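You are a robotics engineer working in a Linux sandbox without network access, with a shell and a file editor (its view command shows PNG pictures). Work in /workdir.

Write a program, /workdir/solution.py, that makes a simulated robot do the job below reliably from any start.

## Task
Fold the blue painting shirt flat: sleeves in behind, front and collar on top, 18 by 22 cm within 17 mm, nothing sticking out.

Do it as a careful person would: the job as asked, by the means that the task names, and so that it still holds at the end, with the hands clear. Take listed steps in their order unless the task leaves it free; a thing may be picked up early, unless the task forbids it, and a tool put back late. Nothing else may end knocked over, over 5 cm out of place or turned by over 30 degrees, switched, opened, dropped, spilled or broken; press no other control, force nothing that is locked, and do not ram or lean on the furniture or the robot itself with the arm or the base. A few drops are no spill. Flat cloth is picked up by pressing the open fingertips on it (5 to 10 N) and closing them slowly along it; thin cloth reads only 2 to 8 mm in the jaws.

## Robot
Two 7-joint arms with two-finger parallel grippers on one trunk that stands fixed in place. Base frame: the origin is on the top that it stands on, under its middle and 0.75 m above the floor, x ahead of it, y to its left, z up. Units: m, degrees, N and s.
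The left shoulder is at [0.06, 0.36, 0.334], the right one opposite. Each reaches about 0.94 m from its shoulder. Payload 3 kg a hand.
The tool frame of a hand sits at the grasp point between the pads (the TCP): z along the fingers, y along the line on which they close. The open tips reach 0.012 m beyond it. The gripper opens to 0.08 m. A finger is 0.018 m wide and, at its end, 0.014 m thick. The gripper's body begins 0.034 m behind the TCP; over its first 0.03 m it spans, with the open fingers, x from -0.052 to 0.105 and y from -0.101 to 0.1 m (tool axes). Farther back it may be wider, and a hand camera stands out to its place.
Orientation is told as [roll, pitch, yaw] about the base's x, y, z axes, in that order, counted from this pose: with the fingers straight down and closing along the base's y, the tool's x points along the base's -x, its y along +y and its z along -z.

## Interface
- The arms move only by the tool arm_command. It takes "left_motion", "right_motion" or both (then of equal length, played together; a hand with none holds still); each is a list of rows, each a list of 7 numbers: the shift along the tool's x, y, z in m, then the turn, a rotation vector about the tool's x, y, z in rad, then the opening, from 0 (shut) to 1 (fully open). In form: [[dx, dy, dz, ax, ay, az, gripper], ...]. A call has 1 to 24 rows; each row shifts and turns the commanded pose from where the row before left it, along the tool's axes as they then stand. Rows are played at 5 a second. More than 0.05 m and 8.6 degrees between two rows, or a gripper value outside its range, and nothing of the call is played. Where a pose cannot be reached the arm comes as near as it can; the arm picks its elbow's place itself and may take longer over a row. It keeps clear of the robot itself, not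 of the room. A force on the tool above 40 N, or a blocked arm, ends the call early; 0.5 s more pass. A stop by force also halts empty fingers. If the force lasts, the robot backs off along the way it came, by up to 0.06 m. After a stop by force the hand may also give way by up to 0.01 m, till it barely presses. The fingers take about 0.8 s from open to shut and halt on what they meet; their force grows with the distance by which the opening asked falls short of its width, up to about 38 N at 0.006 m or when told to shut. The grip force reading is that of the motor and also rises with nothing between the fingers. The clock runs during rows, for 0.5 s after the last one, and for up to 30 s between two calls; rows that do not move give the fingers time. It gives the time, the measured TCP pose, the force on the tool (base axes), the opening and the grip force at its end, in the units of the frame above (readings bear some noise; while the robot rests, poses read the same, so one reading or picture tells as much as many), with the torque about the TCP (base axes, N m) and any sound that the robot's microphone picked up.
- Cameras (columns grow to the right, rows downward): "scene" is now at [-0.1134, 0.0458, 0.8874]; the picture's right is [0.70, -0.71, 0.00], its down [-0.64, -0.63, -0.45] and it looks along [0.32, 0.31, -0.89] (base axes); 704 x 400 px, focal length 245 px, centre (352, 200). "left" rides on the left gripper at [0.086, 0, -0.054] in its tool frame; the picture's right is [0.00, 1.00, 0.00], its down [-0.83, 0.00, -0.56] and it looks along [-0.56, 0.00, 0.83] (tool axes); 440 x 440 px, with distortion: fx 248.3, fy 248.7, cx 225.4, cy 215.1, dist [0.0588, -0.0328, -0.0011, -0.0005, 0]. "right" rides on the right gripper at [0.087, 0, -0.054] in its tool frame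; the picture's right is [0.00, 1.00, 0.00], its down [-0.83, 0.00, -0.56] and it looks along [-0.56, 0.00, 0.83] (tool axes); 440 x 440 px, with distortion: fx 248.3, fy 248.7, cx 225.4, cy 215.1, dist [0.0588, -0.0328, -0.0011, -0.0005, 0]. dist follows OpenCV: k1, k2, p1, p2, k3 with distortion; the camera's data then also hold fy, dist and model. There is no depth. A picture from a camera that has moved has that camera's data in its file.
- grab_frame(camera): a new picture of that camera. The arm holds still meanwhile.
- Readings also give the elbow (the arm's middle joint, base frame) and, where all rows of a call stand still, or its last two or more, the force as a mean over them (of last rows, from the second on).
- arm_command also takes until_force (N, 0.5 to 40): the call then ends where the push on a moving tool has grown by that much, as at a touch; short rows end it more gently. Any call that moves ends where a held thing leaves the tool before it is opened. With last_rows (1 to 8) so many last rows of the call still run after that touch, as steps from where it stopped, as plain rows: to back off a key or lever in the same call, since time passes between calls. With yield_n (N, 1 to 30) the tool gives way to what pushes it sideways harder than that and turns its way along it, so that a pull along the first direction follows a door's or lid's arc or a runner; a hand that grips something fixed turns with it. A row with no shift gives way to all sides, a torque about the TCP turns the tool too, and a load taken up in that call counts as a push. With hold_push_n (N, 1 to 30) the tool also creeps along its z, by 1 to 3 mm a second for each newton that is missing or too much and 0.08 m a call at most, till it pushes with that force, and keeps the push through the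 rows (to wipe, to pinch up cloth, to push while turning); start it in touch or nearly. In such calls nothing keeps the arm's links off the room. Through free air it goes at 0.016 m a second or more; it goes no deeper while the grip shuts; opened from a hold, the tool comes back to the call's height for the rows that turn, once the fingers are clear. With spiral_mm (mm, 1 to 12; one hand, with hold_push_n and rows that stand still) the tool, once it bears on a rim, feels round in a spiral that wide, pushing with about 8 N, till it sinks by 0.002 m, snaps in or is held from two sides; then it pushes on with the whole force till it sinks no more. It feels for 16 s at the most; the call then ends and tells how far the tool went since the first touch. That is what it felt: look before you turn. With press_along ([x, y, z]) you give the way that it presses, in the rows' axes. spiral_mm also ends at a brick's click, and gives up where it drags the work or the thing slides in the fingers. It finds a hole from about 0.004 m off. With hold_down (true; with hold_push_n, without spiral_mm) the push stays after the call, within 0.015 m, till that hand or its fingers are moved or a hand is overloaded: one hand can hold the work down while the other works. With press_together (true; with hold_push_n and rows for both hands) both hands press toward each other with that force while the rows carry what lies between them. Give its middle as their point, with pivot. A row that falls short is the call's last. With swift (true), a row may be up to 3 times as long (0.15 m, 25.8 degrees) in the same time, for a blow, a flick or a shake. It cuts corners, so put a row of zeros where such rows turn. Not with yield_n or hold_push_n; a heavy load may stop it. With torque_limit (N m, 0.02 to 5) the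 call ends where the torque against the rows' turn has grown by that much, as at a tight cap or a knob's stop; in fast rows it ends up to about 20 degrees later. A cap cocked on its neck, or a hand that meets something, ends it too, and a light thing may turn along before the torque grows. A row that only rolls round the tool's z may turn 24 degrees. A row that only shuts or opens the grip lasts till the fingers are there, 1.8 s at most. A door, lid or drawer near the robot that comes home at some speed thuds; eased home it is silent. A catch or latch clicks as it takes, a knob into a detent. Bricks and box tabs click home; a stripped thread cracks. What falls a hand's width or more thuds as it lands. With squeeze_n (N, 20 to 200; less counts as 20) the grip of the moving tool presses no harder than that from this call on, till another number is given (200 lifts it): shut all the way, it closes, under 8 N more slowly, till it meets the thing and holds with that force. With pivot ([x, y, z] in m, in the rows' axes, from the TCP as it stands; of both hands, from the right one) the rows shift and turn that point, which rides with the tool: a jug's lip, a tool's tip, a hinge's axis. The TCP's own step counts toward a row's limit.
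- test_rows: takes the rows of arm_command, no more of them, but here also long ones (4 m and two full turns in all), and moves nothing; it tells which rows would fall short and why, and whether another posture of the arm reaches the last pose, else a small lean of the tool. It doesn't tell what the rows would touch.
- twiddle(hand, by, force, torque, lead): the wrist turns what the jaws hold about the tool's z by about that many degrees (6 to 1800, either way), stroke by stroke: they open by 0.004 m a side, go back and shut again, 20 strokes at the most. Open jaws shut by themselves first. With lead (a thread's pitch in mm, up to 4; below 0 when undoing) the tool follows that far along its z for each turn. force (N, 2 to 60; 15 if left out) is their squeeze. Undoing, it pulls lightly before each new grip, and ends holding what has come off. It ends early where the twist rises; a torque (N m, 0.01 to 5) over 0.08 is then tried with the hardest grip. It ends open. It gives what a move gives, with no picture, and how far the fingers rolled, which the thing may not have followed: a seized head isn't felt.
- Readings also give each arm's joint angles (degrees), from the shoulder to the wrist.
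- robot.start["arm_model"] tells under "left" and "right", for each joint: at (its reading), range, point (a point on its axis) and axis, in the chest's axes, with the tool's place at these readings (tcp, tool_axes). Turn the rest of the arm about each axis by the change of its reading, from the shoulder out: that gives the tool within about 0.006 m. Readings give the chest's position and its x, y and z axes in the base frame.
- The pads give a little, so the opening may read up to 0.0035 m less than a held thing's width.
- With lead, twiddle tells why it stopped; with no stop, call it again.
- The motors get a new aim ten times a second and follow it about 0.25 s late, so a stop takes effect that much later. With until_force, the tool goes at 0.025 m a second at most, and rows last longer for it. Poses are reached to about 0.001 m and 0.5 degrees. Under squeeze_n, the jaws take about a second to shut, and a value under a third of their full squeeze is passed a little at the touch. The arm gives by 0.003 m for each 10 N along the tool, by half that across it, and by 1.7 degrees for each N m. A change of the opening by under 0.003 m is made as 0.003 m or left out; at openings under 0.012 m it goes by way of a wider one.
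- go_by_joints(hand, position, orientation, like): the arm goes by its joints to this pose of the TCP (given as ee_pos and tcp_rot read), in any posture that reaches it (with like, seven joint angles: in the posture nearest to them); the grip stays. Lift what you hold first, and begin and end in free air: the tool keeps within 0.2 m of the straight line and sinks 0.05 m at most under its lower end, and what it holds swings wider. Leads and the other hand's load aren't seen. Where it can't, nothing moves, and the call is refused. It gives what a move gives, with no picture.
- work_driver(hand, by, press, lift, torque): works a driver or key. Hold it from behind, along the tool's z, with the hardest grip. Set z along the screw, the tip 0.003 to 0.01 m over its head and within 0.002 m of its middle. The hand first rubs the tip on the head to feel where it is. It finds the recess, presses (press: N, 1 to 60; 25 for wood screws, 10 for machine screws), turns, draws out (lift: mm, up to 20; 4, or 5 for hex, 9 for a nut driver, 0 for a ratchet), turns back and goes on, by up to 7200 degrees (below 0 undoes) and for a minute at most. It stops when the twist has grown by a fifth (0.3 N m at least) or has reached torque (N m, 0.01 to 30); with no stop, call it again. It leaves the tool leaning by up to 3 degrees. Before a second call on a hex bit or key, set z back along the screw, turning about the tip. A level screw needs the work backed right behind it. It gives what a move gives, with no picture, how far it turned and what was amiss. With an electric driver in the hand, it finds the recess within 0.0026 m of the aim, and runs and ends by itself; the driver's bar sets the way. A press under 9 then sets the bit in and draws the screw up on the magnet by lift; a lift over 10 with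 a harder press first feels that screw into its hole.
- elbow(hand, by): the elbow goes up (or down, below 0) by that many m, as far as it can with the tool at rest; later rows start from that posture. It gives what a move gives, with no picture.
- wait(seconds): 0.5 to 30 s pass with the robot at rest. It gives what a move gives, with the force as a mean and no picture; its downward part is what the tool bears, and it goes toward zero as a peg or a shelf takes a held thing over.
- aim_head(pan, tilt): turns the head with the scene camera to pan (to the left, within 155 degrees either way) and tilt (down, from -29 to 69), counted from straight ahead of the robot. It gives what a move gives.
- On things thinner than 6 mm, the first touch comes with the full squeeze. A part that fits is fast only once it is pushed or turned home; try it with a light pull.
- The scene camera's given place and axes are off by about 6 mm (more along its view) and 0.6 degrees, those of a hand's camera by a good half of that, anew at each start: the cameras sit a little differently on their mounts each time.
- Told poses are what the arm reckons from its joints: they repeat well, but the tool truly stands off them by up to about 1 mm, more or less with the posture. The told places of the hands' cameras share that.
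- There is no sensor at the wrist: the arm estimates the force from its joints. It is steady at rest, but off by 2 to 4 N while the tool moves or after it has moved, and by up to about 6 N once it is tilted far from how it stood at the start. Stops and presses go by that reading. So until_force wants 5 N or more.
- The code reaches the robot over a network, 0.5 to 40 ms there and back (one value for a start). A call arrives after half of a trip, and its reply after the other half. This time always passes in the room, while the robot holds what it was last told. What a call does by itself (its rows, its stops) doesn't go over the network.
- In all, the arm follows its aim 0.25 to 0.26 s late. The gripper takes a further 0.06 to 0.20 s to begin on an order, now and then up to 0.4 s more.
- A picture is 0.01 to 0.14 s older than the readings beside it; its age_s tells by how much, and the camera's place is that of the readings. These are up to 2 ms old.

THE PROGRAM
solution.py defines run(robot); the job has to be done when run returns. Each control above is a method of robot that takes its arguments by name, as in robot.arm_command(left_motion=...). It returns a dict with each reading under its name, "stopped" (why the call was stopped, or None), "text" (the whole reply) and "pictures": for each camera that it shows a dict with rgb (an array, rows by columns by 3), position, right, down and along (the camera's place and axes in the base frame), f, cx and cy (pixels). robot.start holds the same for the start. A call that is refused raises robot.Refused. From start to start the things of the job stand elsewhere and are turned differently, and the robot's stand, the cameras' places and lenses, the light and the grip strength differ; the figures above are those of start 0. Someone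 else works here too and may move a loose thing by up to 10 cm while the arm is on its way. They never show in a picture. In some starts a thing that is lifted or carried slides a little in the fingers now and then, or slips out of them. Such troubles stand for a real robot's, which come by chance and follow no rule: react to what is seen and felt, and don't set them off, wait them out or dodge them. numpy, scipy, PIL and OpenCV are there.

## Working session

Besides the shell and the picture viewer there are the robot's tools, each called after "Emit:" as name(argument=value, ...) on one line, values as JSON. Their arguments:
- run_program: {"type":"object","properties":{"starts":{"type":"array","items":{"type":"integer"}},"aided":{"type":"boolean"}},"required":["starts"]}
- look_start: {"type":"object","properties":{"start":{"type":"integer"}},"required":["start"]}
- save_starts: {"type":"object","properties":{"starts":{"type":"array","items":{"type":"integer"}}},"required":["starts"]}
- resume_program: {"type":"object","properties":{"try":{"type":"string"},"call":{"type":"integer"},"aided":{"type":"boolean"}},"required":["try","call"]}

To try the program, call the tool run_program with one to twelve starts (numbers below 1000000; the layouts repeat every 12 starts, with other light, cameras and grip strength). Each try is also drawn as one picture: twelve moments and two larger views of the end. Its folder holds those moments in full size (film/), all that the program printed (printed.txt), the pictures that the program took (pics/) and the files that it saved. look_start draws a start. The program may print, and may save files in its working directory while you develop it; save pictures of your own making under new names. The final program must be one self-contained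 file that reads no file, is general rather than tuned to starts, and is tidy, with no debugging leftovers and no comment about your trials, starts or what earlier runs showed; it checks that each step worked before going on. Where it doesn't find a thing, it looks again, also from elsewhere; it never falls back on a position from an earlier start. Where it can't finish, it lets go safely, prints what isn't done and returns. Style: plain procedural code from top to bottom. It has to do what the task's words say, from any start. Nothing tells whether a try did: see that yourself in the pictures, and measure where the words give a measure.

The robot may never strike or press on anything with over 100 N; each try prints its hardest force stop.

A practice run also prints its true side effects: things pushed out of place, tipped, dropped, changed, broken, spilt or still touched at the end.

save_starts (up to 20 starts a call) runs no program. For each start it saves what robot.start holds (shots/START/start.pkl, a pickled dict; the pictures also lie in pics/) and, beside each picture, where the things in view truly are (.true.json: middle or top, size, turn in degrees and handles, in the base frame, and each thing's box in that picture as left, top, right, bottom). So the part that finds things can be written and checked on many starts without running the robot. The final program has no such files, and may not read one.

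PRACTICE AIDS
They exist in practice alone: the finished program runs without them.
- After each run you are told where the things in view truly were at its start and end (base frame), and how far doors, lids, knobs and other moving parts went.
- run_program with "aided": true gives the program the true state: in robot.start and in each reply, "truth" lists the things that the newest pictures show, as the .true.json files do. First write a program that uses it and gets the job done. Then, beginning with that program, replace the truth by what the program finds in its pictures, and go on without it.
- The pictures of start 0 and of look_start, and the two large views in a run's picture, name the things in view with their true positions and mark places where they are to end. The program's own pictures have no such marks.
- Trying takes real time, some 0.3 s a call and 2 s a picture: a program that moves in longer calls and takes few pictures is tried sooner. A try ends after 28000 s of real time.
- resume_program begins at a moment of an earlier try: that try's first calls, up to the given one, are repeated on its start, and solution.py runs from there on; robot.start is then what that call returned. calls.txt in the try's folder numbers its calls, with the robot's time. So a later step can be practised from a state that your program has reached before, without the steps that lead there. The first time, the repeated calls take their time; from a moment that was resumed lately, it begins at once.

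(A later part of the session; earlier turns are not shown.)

Emit:
run_program(starts=[0,1,2,3,4,5,6,7,8,9,10,11], aided=true)

```text
start 0: the program ran to its end; ended at 289 s after 114 calls; force stops 0; side effects: none; picture: runs/024_start0/film.png
truly, at the start (base frame, m): blue painting shirt middle [0.295, 0.14, 0.022], its own corners (two of the hem, then the upper outer ends) [[0.301, 0.196, 0.003], [0.298, 0.134, 0.002], [0.225, 0.143, 0.001], [0.416, 0.12, 0.002]], the middle of its top edge [0.302, 0.083, 0.002], 22% lying open
truly, at the end (base frame, m): blue painting shirt middle [0.413, 0.039, 0.007], its own corners (two of the hem, then the upper outer ends) [[0.599, -0.088, 0.02], [0.55, -0.131, 0.017], [0.309, 0.092, 0.018], [0.378, 0.159, 0.022]], the middle of its top edge [0.279, 0.178, 0.002], 52% lying open
Trying again: the shoulders could not be picked up
Trying again: a hand fell short of its aim
Trying again: the shoulders could not be picked up
Trying again: a hand fell short of its aim
Trying again: the shoulders could not be picked up
Trying again: a hand fell short of its aim
Not done: the shirt is not folded as asked.
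FINAL 0 Sf 1 2 3 miss 3 miss 3 miss [0.188 0.443] 0.035

start 1: the program ran to its end; ended at 221 s after 95 calls; force stops 0; side effects: none; picture: runs/024_start1/film.png
truly, at the start (base frame, m): blue painting shirt middle [0.315, 0.122, 0.022], its own corners (two of the hem, then the upper outer ends) [[0.333, 0.174, 0.003], [0.317, 0.115, 0.002], [0.248, 0.14, 0.001], [0.429, 0.075, 0.002]], the middle of its top edge [0.31, 0.064, 0.002], 22% lying open
truly, at the end (base frame, m): blue painting shirt middle [0.494, -0.051, 0.015], its own corners (two of the hem, then the upper outer ends) [[0.601, -0.086, 0.027], [0.561, -0.149, 0.016], [0.448, -0.081, 0.015], [0.494, 0.055, 0.022]], the middle of its top edge [0.57, -0.113, 0.012], 28% lying open
The shirt is folded.
FINAL 0 Sf 1 2 3 4 [0.19  0.219] 0.049

start 2: the program ran to its end; ended at 294 s after 116 calls; force stops 0; side effects: none; picture: runs/024_start2/film.png
truly, at the start (base frame, m): blue painting shirt middle [0.251, 0.139, 0.022], its own corners (two of the hem, then the upper outer ends) [[0.286, 0.182, 0.003], [0.249, 0.132, 0.002], [0.195, 0.181, 0.001], [0.339, 0.054, 0.002]], the middle of its top edge [0.224, 0.088, 0.002], 22% lying open
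truly, at the end (base frame, m): blue painting shirt middle [0.495, -0.043, 0.014], its own corners (two of the hem, then the upper outer ends) [[0.601, -0.1, 0.009], [0.561, -0.138, 0.017], [0.459, -0.063, 0.009], [0.535, -0.008, 0.009]], the middle of its top edge [0.555, -0.107, 0.016], 28% lying open
Trying again: the shoulders could not be picked up
Trying again: the shoulders could not be picked up
The shirt is folded.
FINAL 0 Sf 1 2 3 miss 3 miss 3 4 [0.181 0.217] 0.04

start 3: the program ran to its end; ended at 254 s after 106 calls; force stops 0; side effects: none; picture: runs/024_start3/film.png
truly, at the start (base frame, m): blue painting shirt middle [0.298, 0.084, 0.022], its own corners (two of the hem, then the upper outer ends) [[0.317, 0.136, 0.003], [0.3, 0.077, 0.002], [0.231, 0.103, 0.001], [0.411, 0.035, 0.002]], the middle of its top edge [0.292, 0.026, 0.002], 22% lying open
truly, at the end (base frame, m): blue painting shirt middle [0.448, -0.091, 0.015], its own corners (two of the hem, then the upper outer ends) [[0.562, -0.146, 0.022], [0.525, -0.222, 0.015], [0.378, -0.09, 0.009], [0.449, 0.019, 0.01]], the middle of its top edge [0.51, -0.157, 0.009], 29% lying open
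Trying again: the shoulders could not be picked up
The shirt is folded.
FINAL 0 Sf 1 2 3 miss 3 4 [0.192 0.23 ] 0.041

start 4: the program ran to its end; ended at 209 s after 131 calls; force stops 0; side effects: none; picture: runs/024_start4/film.png
truly, at the start (base frame, m): blue painting shirt middle [0.165, 0.003, 0.022], its own corners (two of the hem, then the upper outer ends) [[0.175, 0.058, 0.003], [0.167, -0.004, 0.002], [0.095, 0.013, 0.001], [0.284, -0.028, 0.002]], the middle of its top edge [0.166, -0.055, 0.002], 22% lying open
truly, at the end (base frame, m): blue painting shirt middle [0.316, -0.078, 0.022], its own corners (two of the hem, then the upper outer ends) [[0.199, -0.048, 0.002], [0.317, -0.126, 0.057], [0.382, -0.185, 0.001], [0.382, -0.022, 0.004]], the middle of its top edge [0.431, -0.092, 0.002], 30% lying open
Trying again: it found no way there; nothing moved
Trying again: it found no way there; nothing moved
Trying again: it found no way there; nothing moved
Trying again: it found no way there; nothing moved
Trying again: it found no way there; nothing moved
Not done: the shirt is not folded as asked.
FINAL 0 0 0 0 0 0 0 0.095

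start 5: the program ran to its end; ended at 278 s after 111 calls; force stops 0; side effects: none; picture: runs/024_start5/film.png
truly, at the start (base frame, m): blue painting shirt middle [0.22, 0.077, 0.022], its own corners (two of the hem, then the upper outer ends) [[0.237, 0.13, 0.003], [0.221, 0.07, 0.002], [0.152, 0.095, 0.001], [0.334, 0.032, 0.002]], the middle of its top edge [0.215, 0.02, 0.002], 22% lying open
truly, at the end (base frame, m): blue painting shirt middle [0.378, 0.004, 0.007], its own corners (two of the hem, then the upper outer ends) [[0.549, -0.129, 0.021], [0.508, -0.171, 0.011], [0.272, 0.046, 0.028], [0.326, 0.136, 0.018]], the middle of its top edge [0.234, 0.134, 0.002], 50% lying open
Trying again: the shoulders could not be picked up
Trying again: the shoulders could not be picked up
Trying again: a hand fell short of its aim
Not done: the shirt is not folded as asked.
FINAL 0 Sf 1 2 3 miss 3 miss 3 3 [0.184 0.445] 0.034

start 6: the program ran to its end; ended at 231 s after 94 calls; force stops 0; side effects: none; picture: runs/024_start6/film.png
truly, at the start (base frame, m): blue painting shirt middle [0.241, 0.11, 0.022], its own corners (two of the hem, then the upper outer ends) [[0.254, 0.164, 0.003], [0.243, 0.103, 0.002], [0.172, 0.122, 0.001], [0.359, 0.074, 0.002]], the middle of its top edge [0.241, 0.052, 0.002], 22% lying open
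truly, at the end (base frame, m): blue painting shirt middle [0.485, -0.05, 0.015], its own corners (two of the hem, then the upper outer ends) [[0.607, -0.109, 0.016], [0.564, -0.153, 0.014], [0.43, -0.098, 0.009], [0.479, 0.069, 0.013]], the middle of its top edge [0.557, -0.105, 0.01], 29% lying open
The shirt is folded.
FINAL 0 Sf 1 2 3 4 [0.192 0.226] 0.049

start 7: the program ran to its end; ended at 164 s after 101 calls; force stops 0; side effects: none; picture: runs/024_start7/film.png
truly, at the start (base frame, m): blue painting shirt middle [0.217, 0.022, 0.022], its own corners (two of the hem, then the upper outer ends) [[0.254, 0.064, 0.003], [0.216, 0.015, 0.002], [0.162, 0.066, 0.001], [0.303, -0.066, 0.002]], the middle of its top edge [0.189, -0.028, 0.002], 22% lying open
truly, at the end (base frame, m): blue painting shirt middle [0.34, -0.086, 0.024], its own corners (two of the hem, then the upper outer ends) [[0.303, 0.026, 0.002], [0.216, -0.02, 0.056], [0.429, -0.053, 0.001], [0.357, -0.084, 0.008]], the middle of its top edge [0.386, -0.215, 0.004], 27% lying open
Trying again: it found no way there; nothing moved
Trying again: it found no way there; nothing moved
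Trying again: it found no way there; nothing moved
Trying again: it found no way there; nothing moved
Trying again: it found no way there; nothing moved
Not done: the shirt is not folded as asked.
FINAL 0 0 0 0 0 0 0 0.074

start 8: the program ran to its end; ended at 269 s after 104 calls; force stops 0; side effects: none; picture: runs/024_start8/film.png
truly, at the start (base frame, m): blue painting shirt middle [0.251, 0.102, 0.022], its own corners (two of the hem, then the upper outer ends) [[0.247, 0.157, 0.003], [0.255, 0.096, 0.002], [0.181, 0.093, 0.001], [0.374, 0.102, 0.002]], the middle of its top edge [0.267, 0.046, 0.002], 22% lying open
truly, at the end (base frame, m): blue painting shirt middle [0.392, -0.011, 0.005], its own corners (two of the hem, then the upper outer ends) [[0.588, -0.128, 0.013], [0.459, -0.244, 0.004], [0.165, -0.08, 0.001], [0.364, 0.135, 0.018]], the middle of its top edge [0.269, 0.145, 0.002], 75% lying open
Trying again: the near side could not be picked up
Trying again: the near side could not be picked up
Trying again: the near side could not be picked up
Not done: the shirt is not folded as asked.
FINAL 0 Sf 1 2 miss 2 miss 2 miss 2 0 0.032

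start 9: the program ran to its end; ended at 227 s after 93 calls; force stops 0; side effects: none; picture: runs/024_start9/film.png
truly, at the start (base frame, m): blue painting shirt middle [0.31, 0.127, 0.022], its own corners (two of the hem, then the upper outer ends) [[0.321, 0.181, 0.003], [0.312, 0.12, 0.002], [0.24, 0.138, 0.001], [0.428, 0.094, 0.002]], the middle of its top edge [0.311, 0.069, 0.002], 22% lying open
truly, at the end (base frame, m): blue painting shirt middle [0.498, -0.042, 0.015], its own corners (two of the hem, then the upper outer ends) [[0.608, -0.108, 0.012], [0.581, -0.133, 0.016], [0.447, -0.094, 0.009], [0.487, 0.063, 0.022]], the middle of its top edge [0.576, -0.094, 0.012], 27% lying open
The shirt is folded.
FINAL 0 Sf 1 2 3 4 [0.183 0.229] 0.045

start 10: the program ran to its end; ended at 216 s after 94 calls; force stops 0; side effects: none; picture: runs/024_start10/film.png
truly, at the start (base frame, m): blue painting shirt middle [0.246, 0.092, 0.022], its own corners (two of the hem, then the upper outer ends) [[0.274, 0.14, 0.003], [0.246, 0.085, 0.002], [0.184, 0.125, 0.001], [0.347, 0.022, 0.002]], the middle of its top edge [0.228, 0.037, 0.002], 22% lying open
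truly, at the end (base frame, m): blue painting shirt middle [0.492, -0.058, 0.016], its own corners (two of the hem, then the upper outer ends) [[0.595, -0.124, 0.015], [0.565, -0.166, 0.021], [0.456, -0.104, 0.009], [0.472, 0.039, 0.032]], the middle of its top edge [0.569, -0.119, 0.016], 27% lying open
The shirt is folded.
FINAL 0 Sf 1 2 3 4 [0.181 0.218] 0.056

start 11: the program ran to its end; ended at 224 s after 94 calls; force stops 0; side effects: none; picture: runs/024_start11/film.png
truly, at the start (base frame, m): blue painting shirt middle [0.302, 0.081, 0.022], its own corners (two of the hem, then the upper outer ends) [[0.314, 0.135, 0.003], [0.304, 0.074, 0.002], [0.233, 0.092, 0.001], [0.42, 0.047, 0.002]], the middle of its top edge [0.302, 0.023, 0.002], 22% lying open
truly, at the end (base frame, m): blue painting shirt middle [0.489, -0.036, 0.015], its own corners (two of the hem, then the upper outer ends) [[0.603, -0.102, 0.012], [0.571, -0.131, 0.011], [0.396, -0.044, 0.025], [0.491, 0.082, 0.016]], the middle of its top edge [0.561, -0.113, 0.016], 27% lying open
The shirt is folded.
FINAL 0 Sf 1 2 3 4 [0.191 0.226] 0.049
```

```bash
cd /workdir; for s in 0 5; do echo == $s; grep -n -A100 'STAGE 3' runs/024_start$s/log.txt | cut -c1-260 | head -48; done
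```

```text
== 0
89:STAGE 3 -> 3 area 0.0782 {'origin': [0.079, 0.042], 'heading': -0.436, 'width': 0.183, 'length': 0.439}
90-196.1/673 swing | l 0.324 -0.014 0.150 -90 F[-1 -1 -1] w29.9 g0 J[ 13  11  13 135] e0.68 
91-198.7/675 swing | r 0.440 0.250 0.150 90 F[ 0 -1  1] w29.9 g0 J[ 55   0   9 150] e0.33 
92-202.1/678 n=6  | l 0.505 0.066 0.032 -91 F[0 0 1] w33.8 g0 J[-30  22  39 159] e0.71 | r 0.497 0.206 0.032 89 F[1 0 1] w34.0 g0 J[ 66  27   2 135] e0.38 
93-203.8/687 n=5 until_force | l 0.504 0.066 0.015 -90 F[-1  0  3] w33.8 g0 J[-29  27  37 156] e0.70 | r 0.497 0.205 0.016 89 F[ 0 -2  3] w34.0 g0 J[ 66  29   1 134] e0.39 
94-211.3/726 n=8 hold_push_n | l 0.503 0.066 0.015 -90 F[1 0 7] w0.0 g30 J[-28  27  37 156] e0.70 | r 0.497 0.204 0.016 89 F[ 0 -1  8] w3.6 g7 J[ 66  29   2 134] e0.38 
95-216.0/747 n=4  | l 0.504 0.064 0.084 -90 F[-1  0  0] w29.9 g0 J[ 66  20 -49 146] e0.64 | r 0.497 0.206 0.082 89 F[0 0 0] w30.4 g0 J[ 64  19   4 136] e0.37 
96-MISS
97-ERROR RuntimeError('the shoulders could not be picked up') ['advance', 'fold_in_half', 'require']
98-Trying again: the shoulders could not be picked up
99-217.1/748 n=3  | r 0.440 0.205 0.151 90 F[ 0 -1 -2] w30.4 g0 J[ 55   6   7 142] e0.33 
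100-219.8/749 swing | r 0.220 0.465 0.450 90 F[0 0 1] w30.4 g0 J[ 19 -65   2 150] e0.42 
101-221.3/750 n=3  | l 0.457 0.065 0.132 -91 F[ 0  2 -1] w29.9 g0 J[ 56  17 -29 132] e0.64  SHORT r as the arm can: row 3 (row 3: joint 5, 6 at its end (1 is at the shoulder); short by 0.025 m and 2.0 degrees)
102-Trying again: a hand fell short of its aim
103-222.2/751 n=2  | l 0.455 0.066 0.133 -91 F[0 1 0] w29.9 g0 J[ 56  18 -29 131] e0.64  SHORT r as the arm can: row 2 (row 2: joint 5, 6 at its end (1 is at the shoulder); short by 0.023 m and 2.0 degrees)
104-227.5/755 swing | l 0.340 0.029 0.387 90 F[ 1  0 -1] w29.9 g0 J[ 35  -5 -16 117] e0.76 
105-      truth left [[0.098, 0.089, 0.02], [0.103, 0.153, 0.02], [0.433, 0.167, 0.018], [0.431, 0.071, 0.022], [0.516, 0.126, 0.002]] [0.16  0.421] 0.53 0.035
106-BOX [0.1887 0.4467] [0.0015 0.0088] pale 0.0021
107-STAGE 4 -> 3 area 0.0780 {'origin': [0.088, 0.039], 'heading': 0.522, 'width': 0.183, 'length': 0.438}
108-232.1/758 swing | l 0.330 -0.015 0.150 -89 F[1 0 0] w29.9 g0 J[ 13  10  13 136] e0.68 
109-234.7/759 swing | r 0.440 0.250 0.150 91 F[ 0 -2  1] w30.4 g0 J[ 57   0   7 150] e0.33 
110-237.9/763 n=6  | l 0.511 0.066 0.032 -90 F[ 1 -1  1] w34.0 g0 J[-28  21  36 160] e0.71 | r 0.497 0.205 0.033 90 F[ 1 -1  1] w34.3 g0 J[ 66  26   2 135] e0.38 
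111-239.6/772 n=5 until_force | l 0.510 0.065 0.015 -90 F[0 1 2] w34.0 g0 J[-27  26  35 157] e0.70 | r 0.498 0.205 0.016 90 F[ 0 -1  2] w24.5 g1 J[ 67  29   1 134] e0.39 
112-242.3/788 n=8 hold_push_n | l 0.509 0.065 0.015 -90 F[0 0 7] w0.0 g29 J[-27  26  35 157] e0.70 | r 0.498 0.204 0.016 90 F[ 0 -1  8] w3.7 g38 J[ 66  29   1 134] e0.39 
113-247.2/811 n=4  | l 0.510 0.065 0.084 -89 F[ 2  1 -1] w29.9 g0 J[ 68  20 -52 148] e0.64 | r 0.498 0.206 0.082 90 F[-1 -2  0] w29.6 g0 J[ 65  19   4 137] e0.37 
114-MISS
115-ERROR RuntimeError('the shoulders could not be picked up') ['advance', 'fold_in_half', 'require']
116-Trying again: the shoulders could not be picked up
117-248.3/812 n=3  | r 0.441 0.206 0.150 91 F[ 0 -2  1] w29.6 g0 J[ 56   6   6 142] e0.33 
118-251.0/813 swing | r 0.220 0.465 0.450 90 F[ 0 -1  0] w29.6 g0 J[ 19 -65   2 150] e0.42 
119-252.6/814 n=4  | l 0.459 0.065 0.132 -90 F[ 0  0 -1] w29.9 g0 J[ 56  17 -30 132] e0.64  SHORT r as the arm can: row 4 (row 4: joint 5, 6 at its end (1 is at the shoulder); short by 0.026 m and 1.0 degrees)
120-Trying again: a hand fell short of its aim
121-253.6/815 n=2  | l 0.457 0.065 0.132 -90 F[0 2 0] w29.9 g0 J[ 56  17 -30 132] e0.64  SHORT r as the arm can: row 2 (row 2: joint 5, 6 at its end (1 is at the shoulder); short by 0.024 m and 2.0 degrees)
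122-258.8/817 swing | l 0.340 0.029 0.387 90 F[ 1 -1 -1] w29.9 g0 J[ 37  -5 -18 117] e0.76 
123-      truth left [[0.105, 0.091, 0.02], [0.11, 0.155, 0.017], [0.44, 0.166, 0.018], [0.437, 0.07, 0.022], [0.521, 0.126, 0.002]] [0.16  0.421] 0.52 0.035
124-BOX [0.188 0.443] [0.001 0.009] pale 0.0019
125-STAGE 4 -> 3 area 0.0774 {'origin': [0.095, 0.04], 'heading': -0.0, 'width': 0.184, 'length': 0.435}
126-263.5/820 swing | l 0.335 -0.015 0.150 -90 F[-1  1 -2] w29.9 g0 J[ 14  10  12 137] e0.69 
127-266.1/821 swing | r 0.440 0.250 0.150 90 F[ 0 -2  0] w29.6 g0 J[ 56   0   8 150] e0.33 
128-269.4/823 n=6  | l 0.515 0.066 0.032 -90 F[0 0 2] w34.0 g0 J[-18  19  26 160] e0.70 | r 0.505 0.201 0.031 90 F[-1  0  2] w33.7 g0 J[ 66  27   2 134] e0.38 
129-271.1/829 n=5 until_force | l 0.515 0.065 0.015 -90 F[-1  3 13] w34.0 g0 J[-17  24  25 157] e0.69 | r 0.505 0.202 0.016 90 F[-1  1  0] w33.7 g0 J[ 67  30   2 133] e0.39 
130-279.8/861 n=8 hold_push_n | l 0.514 0.065 0.016 -90 F[0 0 8] w0.0 g30 J[-17  24  25 157] e0.69 | r 0.505 0.201 0.016 90 F[ 2 -1  7] w3.4 g38 J[ 67  30   1 132] e0.39 
131-284.0/876 n=4  | l 0.514 0.065 0.085 -90 F[0 0 0] w29.9 g0 J[ 65  18 -49 148] e0.65 | r 0.505 0.202 0.083 90 F[ 0  1 -1] w30.4 g0 J[ 65  20   4 135] e0.37 
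132-MISS
133-ERROR RuntimeError('the shoulders could not be picked up') ['advance', 'fold_in_half', 'require']
134-Trying again: the shoulders could not be picked up
135-285.1/877 n=3  | r 0.441 0.203 0.150 90 F[-1 -2  0] w30.4 g0 J[ 56   7   6 141] e0.33 
136-287.8/879 swing | r 0.220 0.465 0.450 90 F[-1 -1 -1] w30.4 g0 J[ 19 -65   2 150] e0.42 
== 5
89:STAGE 3 -> 3 area 0.0768 {'origin': [0.081, 0.045], 'heading': -0.847, 'width': 0.179, 'length': 0.446}
90-193.3/656 swing | l 0.329 -0.011 0.150 -91 F[0 1 2] w30.1 g0 J[ 22   8   9 139] e0.69 
91-195.7/658 swing | r 0.440 0.250 0.150 89 F[0 0 0] w29.7 g0 J[ 62  -6   5 158] e0.32 
92-198.9/663 n=6  | l 0.508 0.069 0.031 -91 F[1 1 2] w33.9 g0 J[ -5  18  24 160] e0.67 | r 0.515 0.196 0.032 89 F[1 1 1] w33.9 g0 J[ 68  24   3 140] e0.38 
93-200.7/672 n=5 until_force | l 0.508 0.068 0.015 -91 F[0 2 3] w33.9 g0 J[ -5  23  24 157] e0.66 | r 0.514 0.197 0.015 89 F[1 0 2] w33.9 g0 J[ 70  27   2 139] e0.39 
94-208.6/705 n=8 hold_push_n | l 0.508 0.068 0.016 -91 F[ 1 -1  7] w1.0 g2 J[ -5  22  24 157] e0.66 | r 0.514 0.196 0.015 89 F[1 0 7] w3.8 g5 J[ 70  27   1 139] e0.39 
95-212.7/723 n=4  | l 0.508 0.068 0.085 -91 F[0 1 1] w29.7 g0 J[ 78  17 -51 150] e0.65 | r 0.514 0.197 0.083 89 F[ 0  1 -1] w30.1 g0 J[ 68  16   5 142] e0.37 
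96-MISS
97-ERROR RuntimeError('the shoulders could not be picked up') ['advance', 'fold_in_half', 'require']
98-Trying again: the shoulders could not be picked up
99-214.0/724 n=4  | r 0.439 0.196 0.151 89 F[0 0 2] w30.1 g0 J[ 58   1   6 149] e0.33 
100-216.6/726 swing | r 0.220 0.415 0.450 90 F[1 2 0] w30.1 g0 J[ 19 -65   2 150] e0.41 
101-218.3/726 n=4  | l 0.456 0.068 0.135 -91 F[0 1 2] w29.7 g0 J[ 67  16 -33 133] e0.65  SHORT r as the arm can: row 4 (row 4: joint 5, 6 at its end (1 is at the shoulder); short by 0.023 m and 1.0 degrees)
102-223.7/729 swing | l 0.340 0.029 0.387 90 F[0 0 1] w29.7 g0 J[ 34  -9 -10 122] e0.78 
103-      truth left [[0.105, 0.104, 0.021], [0.106, 0.164, 0.011], [0.426, 0.175, 0.028], [0.451, 0.073, 0.018], [0.517, 0.138, 0.002]] [0.164 0.417] 0.5 0.034
104-BOX [0.184 0.447] [0.0022 0.0105] pale 0.0018
105-STAGE 4 -> 3 area 0.0766 {'origin': [0.091, 0.04], 'heading': -0.373, 'width': 0.181, 'length': 0.443}
106-228.3/732 swing | l 0.335 -0.011 0.150 -90 F[1 2 2] w29.7 g0 J[ 21   8  10 140] e0.69 
107-230.7/734 swing | r 0.440 0.250 0.150 89 F[0 0 1] w30.1 g0 J[ 59  -6   7 158] e0.32 
108-234.0/736 n=6  | l 0.515 0.068 0.031 -90 F[-1  0  1] w33.6 g0 J[  3  17  16 160] e0.67 | r 0.515 0.198 0.031 90 F[1 0 1] w33.9 g0 J[ 67  24   4 140] e0.38 
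109-235.7/742 n=5 until_force | l 0.515 0.069 0.015 -90 F[0 0 4] w33.6 g0 J[  1  22  18 157] e0.65 | r 0.515 0.197 0.015 89 F[0 0 2] w33.9 g0 J[ 68  27   3 139] e0.39 
110-243.4/774 n=8 hold_push_n | l 0.514 0.069 0.016 -90 F[0 0 6] w1.8 g1 J[  2  21  18 157] e0.65 | r 0.515 0.197 0.015 89 F[ 0 -1  7] w3.5 g9 J[ 68  27   3 139] e0.39 
111-247.2/791 n=4  | l 0.516 0.069 0.086 -90 F[0 0 2] w29.7 g0 J[ 80  16 -53 151] e0.66 | r 0.514 0.198 0.082 89 F[0 0 1] w30.1 g0 J[ 64  16   8 142] e0.36 
112-MISS
113-ERROR RuntimeError('the shoulders could not be picked up') ['advance', 'fold_in_half', 'require']
114-Trying again: the shoulders could not be picked up
115-248.7/792 n=4  | r 0.440 0.198 0.150 89 F[1 0 0] w30.1 g0 J[ 55   1   9 149] e0.33 
116-251.3/793 swing | r 0.220 0.414 0.450 90 F[0 1 1] w30.1 g0 J[ 20 -65   2 150] e0.41 
117-253.0/794 n=4  | l 0.456 0.069 0.135 -90 F[0 0 1] w29.7 g0 J[ 68  16 -33 133] e0.65  SHORT r as the arm can: row 4 (row 4: joint 5, 6 at its end (1 is at the shoulder); short by 0.022 m and 1.0 degrees)
118-258.3/796 swing | l 0.341 0.029 0.387 90 F[0 0 0] w29.7 g0 J[ 39  -9 -15 122] e0.78 
119-      truth left [[0.116, 0.103, 0.021], [0.115, 0.162, 0.011], [0.435, 0.175, 0.028], [0.461, 0.073, 0.018], [0.524, 0.139, 0.002]] [0.164 0.415] 0.5 0.034
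120-BOX [0.1844 0.4454] [0.002  0.0097] pale 0.0019
121-STAGE 4 -> 3 area 0.0764 {'origin': [0.102, 0.038], 'heading': 0.072, 'width': 0.181, 'length': 0.441}
122-262.9/799 swing | l 0.344 -0.011 0.150 -90 F[0 1 2] w29.7 g0 J[ 22   6   9 142] e0.70 
123-265.3/801 swing | r 0.440 0.250 0.150 90 F[0 0 1] w30.1 g0 J[ 59  -6   8 158] e0.32 
124-268.5/802 n=6  | l 0.488 0.053 0.079 -90 F[1 1 2] w33.6 g0 J[-43   6  69 169] e0.73 | r 0.524 0.197 0.060 90 F[1 0 0] w34.3 g0 J[ 66  20   7 140] e0.37  SHORT r as the arm can: row 5 (row 5: the arm would meet the robot's body; short by 0.043 m and 1.0 deg
125-ERROR RuntimeError('a hand fell short of its aim') ['advance', 'fold_in_half', 'pinch', 'pinch', 'move', 'require']
126-Trying again: a hand fell short of its aim
127-269.8/803 n=4  | r 0.440 0.199 0.150 90 F[1 1 1] w34.3 g0 J[ 55   0   9 150] e0.33 
128-272.4/804 swing | r 0.220 0.414 0.450 90 F[1 1 1] w34.3 g0 J[ 20 -65   2 150] e0.41 
129-274.2/805 n=3  | l 0.440 0.053 0.150 -90 F[0 2 0] w33.6 g0 J[-80  21 110 159] e0.79 
130-278.4/807 swing | l 0.340 0.029 0.388 90 F[1 0 0] w33.6 g0 J[ 37  -9 -13 122] e0.78 
131-      truth left [[0.116, 0.103, 0.021], [0.115, 0.162, 0.011], [0.435, 0.175, 0.028], [0.461, 0.073, 0.018], [0.524, 0.139, 0.002]] [0.164 0.415] 0.5 0.034
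132-BOX [0.1842 0.4448] [0.0016 0.0096] pale 0.0018
133-STAGE 4 -> 3 area 0.0764 {'origin': [0.102, 0.037], 'heading': 0.267, 'width': 0.181, 'length': 0.441}
134-Not done: the shirt is not folded as asked.
135-FINAL 0 Sf 1 2 3 miss 3 miss 3 3 [0.184 0.445] 0.034
```

```bash
cd /workdir && for s in 4 7; do echo == $s; cut -c1-260 runs/024_start$s/log.txt | head -30; done; echo == 8;  grep -A16 'STAGE 2' runs/024_start8/log.txt | cut -c1-260 | head -40
```

```text
== 4
TABLE [0.0, 0.0] 180.0
  1.8/  1 n=6  | l -0.370 -0.360 0.420 -30 F[ 2  1 -1] w80.0 g0 J[  5 -46  -4 146] e0.11 | r -0.300 0.321 0.449 45 F[1 2 0] w80.0 g0 J[ 23 -60  -8 148] e0.15 
      truth scene [[-0.175, -0.058, 0.003], [-0.167, 0.004, 0.002], [-0.095, -0.013, 0.001], [-0.284, 0.028, 0.002], [-0.166, 0.055, 0.002]] [0.144 0.138] 0.22 0.065
TABLE [0.6862757427266224, -0.17245051346702456] 134.98416350210653
  5.9/  4 swing | l 0.270 0.019 0.357 90 F[-1  1  3] w80.0 g0 J[  1   5  29 111] e0.72 
      truth left [[0.524, 0.199, 0.003], [0.486, 0.248, 0.002], [0.549, 0.287, 0.001], [0.387, 0.182, 0.002], [0.451, 0.285, 0.002]] [0.144 0.138] 0.22 0.065
TABLE [0.6668153058862377, -0.17000673469247962] 134.83699348137668
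  7.1/  5 n=3  | r 0.221 0.366 0.449 90 F[ 1 -1 -1] w80.0 g0 J[ 25 -65   0 150] e0.38 
  9.1/  6 swing | l 0.340 0.029 0.388 90 F[ 2 -2  1] w80.0 g0 J[ 39 -12 -10 126] e0.79 
      truth left [[0.508, 0.188, 0.003], [0.47, 0.237, 0.002], [0.533, 0.276, 0.001], [0.371, 0.171, 0.002], [0.435, 0.274, 0.002]] [0.144 0.138] 0.22 0.065
STAGE 0 -> 0 area 0.0313 None
 14.6/  9 swing | l 0.385 0.169 0.150 -148 F[ 2 -2 -1] w80.0 g0 J[ 56   0   4 150] e0.72 
 16.1/ 10 n=2  | l 0.384 0.169 0.100 -148 F[2 2 1] w24.2 g0 J[ 55   8   5 150] e0.68 
      truth left [[0.508, 0.188, 0.003], [0.47, 0.237, 0.002], [0.533, 0.276, 0.001], [0.371, 0.171, 0.002], [0.435, 0.274, 0.002]] [0.144 0.138] 0.22 0.065
 17.1/ 12 n=2  | l 0.381 0.169 0.034 -148 F[1 0 3] w24.2 g0 J[ 56  21   3 147] e0.62 
 18.8/ 19 n=5 until_force | l 0.380 0.169 0.015 -147 F[3 0 2] w24.2 g0 J[ 56  24   2 146] e0.60 
 26.0/ 55 n=8 hold_push_n | l 0.381 0.168 0.015 -147 F[1 2 7] w3.7 g4 J[ 56  24   3 146] e0.60 
 26.9/ 60 n=2  | r 0.152 0.366 0.450 90 F[0 0 0] w80.0 g0 J[ 23 -59  -8 148] e0.37 
 29.8/ 79 n=11  | l 0.383 0.167 0.447 -147 F[ 1  1 -1] w3.5 g3 J[ 52 -23   6 125] e0.85 
SWING FAILED left [0.15, 0.19, 0.56, -20.0, 0.0, 0.0, 0.0] Refused('it found no way there; nothing moved') | l 0.383 0.167 0.447 -147 F[ 1  1 -1] w3.5 g3 J[ 52 -23   6 125] e0.85 | r 0.152 0.366 0.450 90 F[1 0 1] w80.0 g0 J[ 22 -60  -8 148] e0.37
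ERROR Refused('it found no way there; nothing moved') ['advance', 'lay_out_hem', 'trail_from_left_hand', 'swing', 'swing', 'call', '_answer']
Trying again: it found no way there; nothing moved
 31.0/ 83 n=3  | r 0.220 0.366 0.450 90 F[ 1 -1  0] w80.0 g0 J[ 25 -65   0 150] e0.38 
 34.7/108 n=13  | l 0.419 0.191 0.070 -147 F[0 0 0] w2.3 g28 J[ 53  12  10 154] e0.66 
 36.2/117 n=4  | l 0.419 0.191 0.140 -147 F[ 2 -1 -3] w30.4 g0 J[ 50  -2  14 155] e0.74 
 37.2/118 n=2  | l 0.419 0.191 0.150 -147 F[ 3  0 -1] w30.4 g0 J[ 50  -4  14 155] e0.75 
 42.5/120 swing | l 0.340 0.029 0.387 90 F[0 0 1] w30.4 g0 J[ 39 -12  -9 126] e0.79 
      truth left [[0.272, 0.198, 0.014], [0.325, 0.211, 0.001], [0.308, 0.249, 0.001], [0.4, 0.203, 0.038], [0.286, 0.189, 0.068]] [0.253 0.102] 0.24 0.073
STAGE 1 -> 0 area 0.0352 None
 44.5/122 swing | l 0.440 0.207 0.150 16 F[ 3 -1  1] w30.4 g0 J[ 54  -6  14 158] e0.76 
== 7
TABLE [0.0, 0.0] 180.0
  2.4/  1 n=9  | l -0.369 -0.359 0.420 -30 F[ 0 -1  1] w80.0 g0 J[  2 -47  -2 146] e0.11 | r -0.300 0.320 0.450 45 F[0 0 1] w80.0 g0 J[ 23 -60  -8 148] e0.15 
      truth scene [[-0.254, -0.064, 0.003], [-0.216, -0.015, 0.002], [-0.162, -0.066, 0.001], [-0.303, 0.066, 0.002], [-0.189, 0.028, 0.002]] [0.145 0.138] 0.22 0.065
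TABLE [0.6635348615645543, -0.16933615093869808] 134.53861392705014
  6.6/  4 swing | l 0.270 0.019 0.357 90 F[ 3 -2  0] w80.0 g0 J[ 11   1  20 115] e0.72 
      truth left [[0.454, 0.128, 0.003], [0.445, 0.19, 0.002], [0.52, 0.192, 0.001], [0.327, 0.185, 0.002], [0.434, 0.239, 0.002]] [0.145 0.138] 0.22 0.065
TABLE [0.6756122206721105, -0.17461520675040199] 134.9741395135427
  7.8/  5 n=3  | r 0.220 0.368 0.451 90 F[ 2 -4  1] w80.0 g0 J[ 24 -64  -1 150] e0.39 
  9.4/  6 swing | l 0.340 0.029 0.388 90 F[ 2 -2  1] w80.0 g0 J[ 39 -10 -10 124] e0.79 
      truth left [[0.467, 0.13, 0.003], [0.459, 0.191, 0.002], [0.533, 0.193, 0.001], [0.34, 0.187, 0.002], [0.448, 0.241, 0.002]] [0.145 0.138] 0.22 0.065
STAGE 0 -> 0 area 0.0297 None
 15.0/  9 swing | l 0.343 0.174 0.150 -152 F[2 0 2] w80.0 g0 J[ 49   7   9 140] e0.69 
 16.4/ 10 n=2  | l 0.343 0.175 0.100 -152 F[ 0 -1  1] w24.3 g0 J[ 50  15   9 140] e0.66 
      truth left [[0.467, 0.13, 0.003], [0.459, 0.191, 0.002], [0.533, 0.193, 0.001], [0.34, 0.187, 0.002], [0.448, 0.241, 0.002]] [0.145 0.138] 0.22 0.065
 17.4/ 12 n=2  | l 0.351 0.179 0.034 -152 F[1 1 2] w24.3 g0 J[ 52  24   6 140] e0.61 
 19.1/ 20 n=5 until_force | l 0.351 0.179 0.019 -152 F[ 0 -3  3] w26.5 g1 J[ 52  27   6 139] e0.60 
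 26.2/ 61 n=8 hold_push_n | l 0.351 0.178 0.018 -152 F[0 0 7] w3.2 g4 J[ 51  27   6 139] e0.60 
 27.2/ 66 n=2  | r 0.162 0.368 0.449 90 F[ 2 -3  0] w80.0 g0 J[ 22 -59  -8 148] e0.38 
 29.9/ 82 n=11  | l 0.351 0.179 0.449 -152 F[ 0 -1 -1] w1.0 g30 J[ 44 -16  14 118] e0.82 
SWING FAILED left [0.15, 0.19, 0.56, -20.0, 0.0, 0.0, 0.0] Refused('it found no way there; nothing moved') | l 0.351 0.179 0.449 -152 F[ 0 -1 -1] w1.0 g30 J[ 44 -16  14 118] e0.82 | r 0.162 0.368 0.450 90 F[ 2 -3  0] w80.0 g0 J[ 22 -60  -8 148] e0.38
ERROR Refused('it found no way there; nothing moved') ['advance', 'lay_out_hem', 'trail_from_left_hand', 'swing', 'swing', 'call', '_answer']
Trying again: it found no way there; nothing moved
 31.1/ 87 n=3  | r 0.221 0.369 0.450 90 F[ 0 -2  0] w80.0 g0 J[ 24 -65  -1 150] e0.39 
 34.2/106 n=12  | l 0.421 0.190 0.070 -152 F[ 0 -1  2] w1.0 g30 J[ 50  12  12 153] e0.67 
 36.0/115 n=4  | l 0.420 0.190 0.141 -152 F[1 0 0] w30.0 g0 J[ 47  -1  17 154] e0.74 
 36.9/115 n=2  | l 0.420 0.190 0.149 -152 F[ 1 -1  1] w30.0 g0 J[ 47  -2  17 153] e0.75 
 42.3/117 swing | l 0.340 0.029 0.388 90 F[ 2 -2 -2] w30.0 g0 J[ 39 -10  -9 124] e0.79 
      truth left [[0.187, 0.202, 0.006], [0.33, 0.2, 0.002], [0.373, 0.225, 0.001], [0.451, 0.206, 0.018], [0.229, 0.172, 0.062]] [0.215 0.174] 0.23 0.071
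STAGE 1 -> 0 area 0.0334 None
 44.4/119 swing | l 0.440 0.200 0.150 31 F[ 0 -3  0] w30.0 g0 J[ 53  -5  14 156] e0.76 
== 8
STAGE 2 -> 2 area 0.1149 {'origin': [0.087, 0.035], 'heading': 1.088, 'width': 0.251, 'length': 0.441}
161.4/586 swing | r 0.219 0.250 0.150 1 F[0 0 1] w30.0 g0 J[ 25  -2   8 153] e0.29 
163.3/587 n=3  | r 0.102 0.281 0.100 1 F[0 2 0] w33.0 g0 J[ 16   8   1 151] e0.24 
168.4/590 swing | l 0.439 0.335 0.149 -159 F[0 1 0] w29.7 g0 J[ 56  -2  16 154] e0.75 
169.5/591 n=3  | l 0.439 0.334 0.030 -159 F[1 2 1] w32.7 g0 J[ 61  20   7 151] e0.64 | r 0.101 0.281 0.030 1 F[-1  1  0] w33.0 g0 J[ 16  21   1 149] e0.21 
171.1/599 n=4 until_force | l 0.438 0.335 0.015 -159 F[0 0 3] w32.7 g0 J[ 63  23   5 150] e0.62 | r 0.100 0.280 0.016 1 F[-1  0  3] w33.0 g0 J[ 17  24   0 148] e0.21 
183.2/652 n=8 hold_push_n | l 0.438 0.335 0.015 -159 F[-1  2  7] w2.1 g3 J[ 63  23   4 150] e0.62 | r 0.100 0.280 0.016 1 F[1 2 7] w0.6 g2 J[ 18  24  -1 148] e0.21 
186.5/666 n=4  | l 0.439 0.334 0.083 -159 F[ 0  1 -1] w30.0 g0 J[ 55  10  15 153] e0.68 | r 0.099 0.281 0.083 1 F[-1  1  0] w30.0 g0 J[ 18  11  -1 150] e0.24 
MISS
ERROR RuntimeError('the near side could not be picked up') ['advance', 'fold_near_side', 'require']
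Trying again: the near side could not be picked up
188.0/667 n=5  | r 0.220 0.249 0.151 1 F[-2  1 -1] w30.0 g0 J[ 28  -2   6 153] e0.29 
191.1/669 swing | r 0.219 0.461 0.450 90 F[-2  2  0] w30.0 g0 J[ 19 -65   2 150] e0.41 
192.2/669 n=3  | l 0.438 0.334 0.150 -159 F[0 0 0] w30.0 g0 J[ 52  -3  19 154] e0.75 
197.4/672 swing | l 0.340 0.029 0.387 90 F[-1  2  0] w30.0 g0 J[ 29  -5 -10 117] e0.76 
      truth left [[0.094, 0.105, 0.013], [0.1, 0.277, 0.004], [0.415, 0.376, 0.004], [0.44, 0.08, 0.017], [0.513, 0.141, 0.002]] [0.236 0.428] 0.75 0.032
STAGE 3 -> 2 area 0.1146 {'origin': [0.083, 0.046], 'heading': 0.446, 'width': 0.251, 'length': 0.444}
```

```bash
cd /workdir && cat dev/pv.py; ls runs/024_start0/pics; cat runs/024_start0/calls.txt | sed -n 68,90p | cut -c1-150; grep -n "def trail" -A22 dev/steps.py; grep -n "def approach" -A22 dev/core.py; grep -n "def pinch" -A25 dev/core.py
```

```text
"""pv.py run tag[,tag] cols res box -> rectified views of the survey pictures taken before a logged tag"""
import sys,glob,re,os; sys.path.insert(0,'/workdir/dev')
from tv import *
run=sys.argv[1]; idx=eval(sys.argv[2]); cols=int(sys.argv[3]); res=float(sys.argv[4]); box=[float(x) for x in sys.argv[5].split(',')]
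ims=[]
for d in sorted(glob.glob(f'/workdir/runs/{run}*'),key=lambda d:int(d.split('start')[-1])):
    fs=[]
    for f in sorted(glob.glob(d+'/pics/*_left.png')):
        p=load(f)
        if p['position'][2]>0.46 and p['along'][2]<-0.99: fs.append(f)
    for i in idx:
        if -len(fs)<=i<len(fs): ims.append(tview(d,fs[i],*box,res=res))
sheet(ims,cols,'/workdir/pics/m1.png'); print(len(ims))
000_left.json
000_left.png
000_right.json
000_right.png
000_scene.json
000_scene.png
003_scene.json
003_scene.png
005_left.json
005_left.png
009_left.json
009_left.png
013_left.json
013_left.png
026_right.json
026_right.png
030_right.json
030_right.png
039_scene.json
039_scene.png
049_left.json
049_left.png
071_left.json
071_left.png
087_left.json
087_left.png
103_left.json
103_left.png
118_left.json
118_left.png
132_left.json
132_left.png
68 154.7 s grab_frame
69 157.9 s go_by_joints
70 159.0 s arm_command
71 164.2 s go_by_joints
72 165.3 s arm_command
73 166.8 s arm_command
74 174.6 s arm_command
75 177.9 s arm_command
76 179.8 s arm_command
77 181.2 s arm_command
78 184.4 s go_by_joints
79 185.6 s arm_command
80 191.4 s go_by_joints
81 191.5 s grab_frame
82 196.1 s go_by_joints
83 198.7 s go_by_joints
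84 202.1 s arm_command
85 203.8 s arm_command
86 211.3 s arm_command
87 216.0 s arm_command
88 217.1 s arm_command
89 219.8 s go_by_joints
90 221.3 s arm_command
58:def trail_from_left_hand():
59-    """Lets the shirt hang from the left hand and lays it out in a line, far end first."""
60-    now = pose_now("left")
61-    over = np.clip(now[:2], (0.2, 0.15), (0.42, 0.22))
62-    carry({"left": [changed(now, z=0.08), changed(now, place=over, z=0.45)]}, step=0.045)
63-    swing("left", pose_at((0.15, 0.19), 0.56, -20))
64-    carry({"left": [pose_at((0.16, 0.19), 0.53, -20), pose_at((0.54, 0.02), 0.11, -20, lean=15)]})
65-
66-
67-def take_far_end(hand, view, direction):
68-    """Takes the end of the trailing shirt that lies farthest in a direction."""
69-    for attempt in range(3):
70-        go_to(hand, view)
71-        shirt = cloth_on_table(picture(hand))
72-        require(shirt, "the shirt's far end is not to be seen")
73-        if take_tip(hand, shirt, tip_toward(shirt, direction)):
74-            return
75-    require(False, "the shirt's far end could not be picked up")
76-
77-
78-def pair(middle, z, span, across, leans=(0.0, 0.0)):
79-    """Poses of both hands about a middle, the left one toward the heading across, cameras outward."""
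80-    return {hand: pose_at(middle + span / 2 * unit(heading), z, heading, lean=lean)
194:def approach(hand, pose):
195-    """Takes an empty hand through free air to near a pose."""
196-    now = pose_now(hand)
197-    if not is_at(hand, in_free_air(hand, now)):
198-        move({hand: [changed(now, z=max(now[2], 0.08)), in_free_air(hand, now)]})
199-    if not is_at(hand, in_free_air(hand, pose)):
200-        swing(hand, in_free_air(hand, pose))
201-
202-
203-def go_to(hand, pose):
204-    if not is_at(hand, pose):
205-        approach(hand, pose)
206-    if not is_at(hand, pose):
207-        move({hand: [pose]})
208-
209-
210-def park_pose(hand):
211-    x, y, z, yaw = PARK[hand]
212-    return pose_at(to_table([x, y]), z, heading_for(yaw), FULL_OPENING)
213-
214-
215-def holds(hand):
216-    width, force = (state["reading"][hand + name] for name in ("_grip_width", "_grip_force"))
226:def pinch(poses):
227-    """Presses the open fingertips on the cloth at these poses and shuts them along it."""
228-    move({hand: [changed(pose, z=0.06), changed(pose, z=pose[2] + 0.014)] for hand, pose in poses.items()})
229-    command(rows_through({hand: [changed(pose, z=0.011)] for hand, pose in poses.items()}, 0.005, 0),
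230-            until_force=6)
231-    command({hand: [[0, 0, 0, 0, 0, 0, opening / FULL_OPENING]
232-                    for opening in (pose[6], *np.linspace(pose[6], 0.0125, 5), 0.0, 0.0)]
233-             for hand, pose in poses.items()}, hold_push_n=7)
234-    return [hand for hand in poses if not holds(hand)]
235-
236-
237-def let_go(*hands, opening=0.03):
238-    """Opens the hands and draws them straight up."""
239-    opened = {hand: changed(pose_now(hand), opening=opening) for hand in hands}
240-    move({hand: [pose, pose, changed(pose, z=pose[2] + 0.03), changed(pose, z=pose[2] + 0.07)]
241-          for hand, pose in opened.items()})
242-
243-
244-def hand_fits(hand, pose):
245-    """Whether the hand keeps clear of the wall, the mast and the arms' feet, within its reach."""
246-    rim = [(x, y, z) for x in (-0.04, 0.035) for y in (-0.101, 0.0, 0.101) for z in (-0.035, -0.1)]
247-    rim += [(0.105, y, z) for y in (-0.025, 0.025) for z in (-0.035, -0.08)]
248-    rim += [(*(0.065 * unit(angle)), -0.2) for angle in range(0, 360, 45)]
249-    axes, tcp = tool_axes(pose), to_base(pose[:3])
250-    rim = (tcp + np.array(rim) @ axes.T)[:, :2]
251-    return (YAW_RANGE[hand][0] <= yaw_of(pose[3]) <= YAW_RANGE[hand][1]
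```

```bash
cd /workdir && for s in 0 1 2 3 5 6 9 10 11; do echo == $s; grep -A8 'STAGE [34] -> 3' runs/024_start$s/log.txt | grep -A1 hold_push | cut -c1-200; done
```

```text
== 0
211.3/726 n=8 hold_push_n | l 0.503 0.066 0.015 -90 F[1 0 7] w0.0 g30 J[-28  27  37 156] e0.70 | r 0.497 0.204 0.016 89 F[ 0 -1  8] w3.6 g7 J[ 66  29   2 134] e0.38 
216.0/747 n=4  | l 0.504 0.064 0.084 -90 F[-1  0  0] w29.9 g0 J[ 66  20 -49 146] e0.64 | r 0.497 0.206 0.082 89 F[0 0 0] w30.4 g0 J[ 64  19   4 136] e0.37 
--
242.3/788 n=8 hold_push_n | l 0.509 0.065 0.015 -90 F[0 0 7] w0.0 g29 J[-27  26  35 157] e0.70 | r 0.498 0.204 0.016 90 F[ 0 -1  8] w3.7 g38 J[ 66  29   1 134] e0.39 
247.2/811 n=4  | l 0.510 0.065 0.084 -89 F[ 2  1 -1] w29.9 g0 J[ 68  20 -52 148] e0.64 | r 0.498 0.206 0.082 90 F[-1 -2  0] w29.6 g0 J[ 65  19   4 137] e0.37 
--
279.8/861 n=8 hold_push_n | l 0.514 0.065 0.016 -90 F[0 0 8] w0.0 g30 J[-17  24  25 157] e0.69 | r 0.505 0.201 0.016 90 F[ 2 -1  7] w3.4 g38 J[ 67  30   1 132] e0.39 
284.0/876 n=4  | l 0.514 0.065 0.085 -90 F[0 0 0] w29.9 g0 J[ 65  18 -49 148] e0.65 | r 0.505 0.202 0.083 90 F[ 0  1 -1] w30.4 g0 J[ 65  20   4 135] e0.37 
== 1
204.1/877 n=8 hold_push_n | l 0.500 0.069 0.016 -89 F[ 1 -1  7] w2.4 g8 J[-28  27  37 156] e0.70 | r 0.497 0.211 0.015 91 F[ 0 -2  7] w3.3 g11 J[ 67  29   1 135] e0.38 
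209.0/904 n=22  | l 0.131 0.064 0.029 -89 F[0 0 1] w2.1 g6 J[ 2 60 44 90] e0.55 | r 0.131 0.208 0.030 91 F[0 0 1] w3.3 g12 J[ 22  25   3 139] e0.22 
== 2
203.1/666 n=8 hold_push_n | l 0.492 0.068 0.016 -89 F[2 1 7] w0.0 g16 J[-28  28  38 156] e0.70 | r 0.497 0.199 0.016 91 F[-1  0  7] w4.6 g5 J[ 66  30   2 133] e0.38 
207.7/689 n=4  | l 0.492 0.068 0.084 -89 F[1 1 0] w29.9 g0 J[ 70  21 -51 146] e0.63 | r 0.496 0.200 0.083 91 F[-1  0 -1] w30.1 g0 J[ 64  19   4 136] e0.36 
--
238.1/757 n=8 hold_push_n | l 0.494 0.069 0.016 -89 F[0 1 7] w0.0 g15 J[-28  27  37 156] e0.70 | r 0.497 0.199 0.016 91 F[-2  0  7] w6.2 g7 J[ 66  30   2 133] e0.38 
247.3/800 n=4  | l 0.495 0.069 0.084 -88 F[ 1  0 -1] w29.9 g0 J[ 70  21 -51 146] e0.63 | r 0.497 0.200 0.083 91 F[ 1  0 -1] w30.4 g0 J[ 63  19   5 136] e0.36 
--
277.9/856 n=8 hold_push_n | l 0.496 0.071 0.016 -89 F[ 4 -2  7] w2.2 g20 J[-27  27  37 156] e0.69 | r 0.501 0.197 0.016 92 F[-1 -1  7] w5.5 g4 J[ 66  30   2 133] e0.38 
282.8/883 n=22  | l 0.148 0.060 0.030 -88 F[0 2 1] w2.2 g19 J[-1 58 44 96] e0.55 | r 0.134 0.188 0.030 92 F[-2  1  1] w5.3 g4 J[ 22  27   3 136] e0.22 
== 3
197.6/617 n=8 hold_push_n | l 0.494 0.069 0.016 -92 F[ 4 -3  8] w0.6 g2 J[-27  30  45 157] e0.68 | r 0.498 0.199 0.016 88 F[ 3 -2  7] w3.4 g12 J[ 67  26   3 142] e0.38 
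202.2/639 n=4  | l 0.495 0.068 0.085 -92 F[ 2  0 -1] w30.4 g0 J[ 79  19 -50 148] e0.64 | r 0.498 0.201 0.082 88 F[ 1  2 -2] w30.1 g0 J[ 63  14   8 145] e0.36 
--
237.8/729 n=8 hold_push_n | l 0.499 0.069 0.016 -92 F[ 2 -1  8] w2.2 g38 J[-11  24  30 157] e0.66 | r 0.502 0.199 0.016 88 F[2 1 6] w4.0 g8 J[ 68  26   2 142] e0.38 
242.7/758 n=22  | l 0.132 0.078 0.030 -91 F[ 2 -1  1] w2.2 g38 J[ 8 58 42 93] e0.53 | r 0.136 0.210 0.029 88 F[0 1 1] w3.7 g7 J[ 18  21   4 149] e0.22 
== 5
208.6/705 n=8 hold_push_n | l 0.508 0.068 0.016 -91 F[ 1 -1  7] w1.0 g2 J[ -5  22  24 157] e0.66 | r 0.514 0.196 0.015 89 F[1 0 7] w3.8 g5 J[ 70  27   1 139] e0.39 
212.7/723 n=4  | l 0.508 0.068 0.085 -91 F[0 1 1] w29.7 g0 J[ 78  17 -51 150] e0.65 | r 0.514 0.197 0.083 89 F[ 0  1 -1] w30.1 g0 J[ 68  16   5 142] e0.37 
--
243.4/774 n=8 hold_push_n | l 0.514 0.069 0.016 -90 F[0 0 6] w1.8 g1 J[  2  21  18 157] e0.65 | r 0.515 0.197 0.015 89 F[ 0 -1  7] w3.5 g9 J[ 68  27   3 139] e0.39 
247.2/791 n=4  | l 0.516 0.069 0.086 -90 F[0 0 2] w29.7 g0 J[ 80  16 -53 151] e0.66 | r 0.514 0.198 0.082 89 F[0 0 1] w30.1 g0 J[ 64  16   8 142] e0.36 
== 6
214.4/711 n=8 hold_push_n | l 0.511 0.069 0.015 -91 F[ 0 -2  7] w2.8 g2 J[-17  24  27 157] e0.68 | r 0.504 0.205 0.016 89 F[3 0 7] w4.2 g7 J[ 68  29   1 134] e0.39 
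219.5/741 n=23  | l 0.128 0.074 0.030 -91 F[-1 -1 -1] w1.8 g26 J[ 5 58 40 91] e0.54 | r 0.141 0.215 0.030 89 F[1 1 1] w3.8 g5 J[ 24  24   2 141] e0.22 
== 9
211.3/775 n=8 hold_push_n | l 0.515 0.063 0.016 -89 F[2 0 7] w2.4 g8 J[-12  22  21 156] e0.68 | r 0.499 0.202 0.016 91 F[0 2 6] w2.8 g8 J[ 66  30   2 133] e0.38 
216.5/802 n=23  | l 0.122 0.056 0.029 -89 F[-2  2  3] w2.2 g6 J[ 6 58 37 88] e0.54 | r 0.134 0.197 0.029 91 F[0 2 0] w2.8 g8 J[ 21  27   4 136] e0.22 
== 10
200.1/628 n=8 hold_push_n | l 0.507 0.069 0.016 -90 F[0 0 7] w1.6 g30 J[-25  26  34 157] e0.70 | r 0.502 0.201 0.016 90 F[1 0 7] w2.9 g30 J[ 68  30   1 133] e0.39 
205.2/659 n=23  | l 0.125 0.071 0.030 -90 F[0 0 1] w1.3 g30 J[ 3 60 43 89] e0.54 | r 0.132 0.204 0.030 90 F[0 1 2] w2.9 g31 J[ 23  26   1 138] e0.22 
== 11
205.7/646 n=8 hold_push_n | l 0.514 0.063 0.016 -90 F[-2 -1  7] w1.7 g22 J[-29  26  35 157] e0.71 | r 0.516 0.193 0.016 90 F[ 0 -2  7] w3.4 g4 J[ 66  31   2 130] e0.39 
210.8/678 n=23  | l 0.132 0.064 0.031 -90 F[ 1 -2  0] w1.7 g22 J[ 2 60 43 89] e0.55 | r 0.129 0.194 0.029 90 F[-2  0  0] w1.9 g22 J[ 21  27   3 135] e0.22 
```

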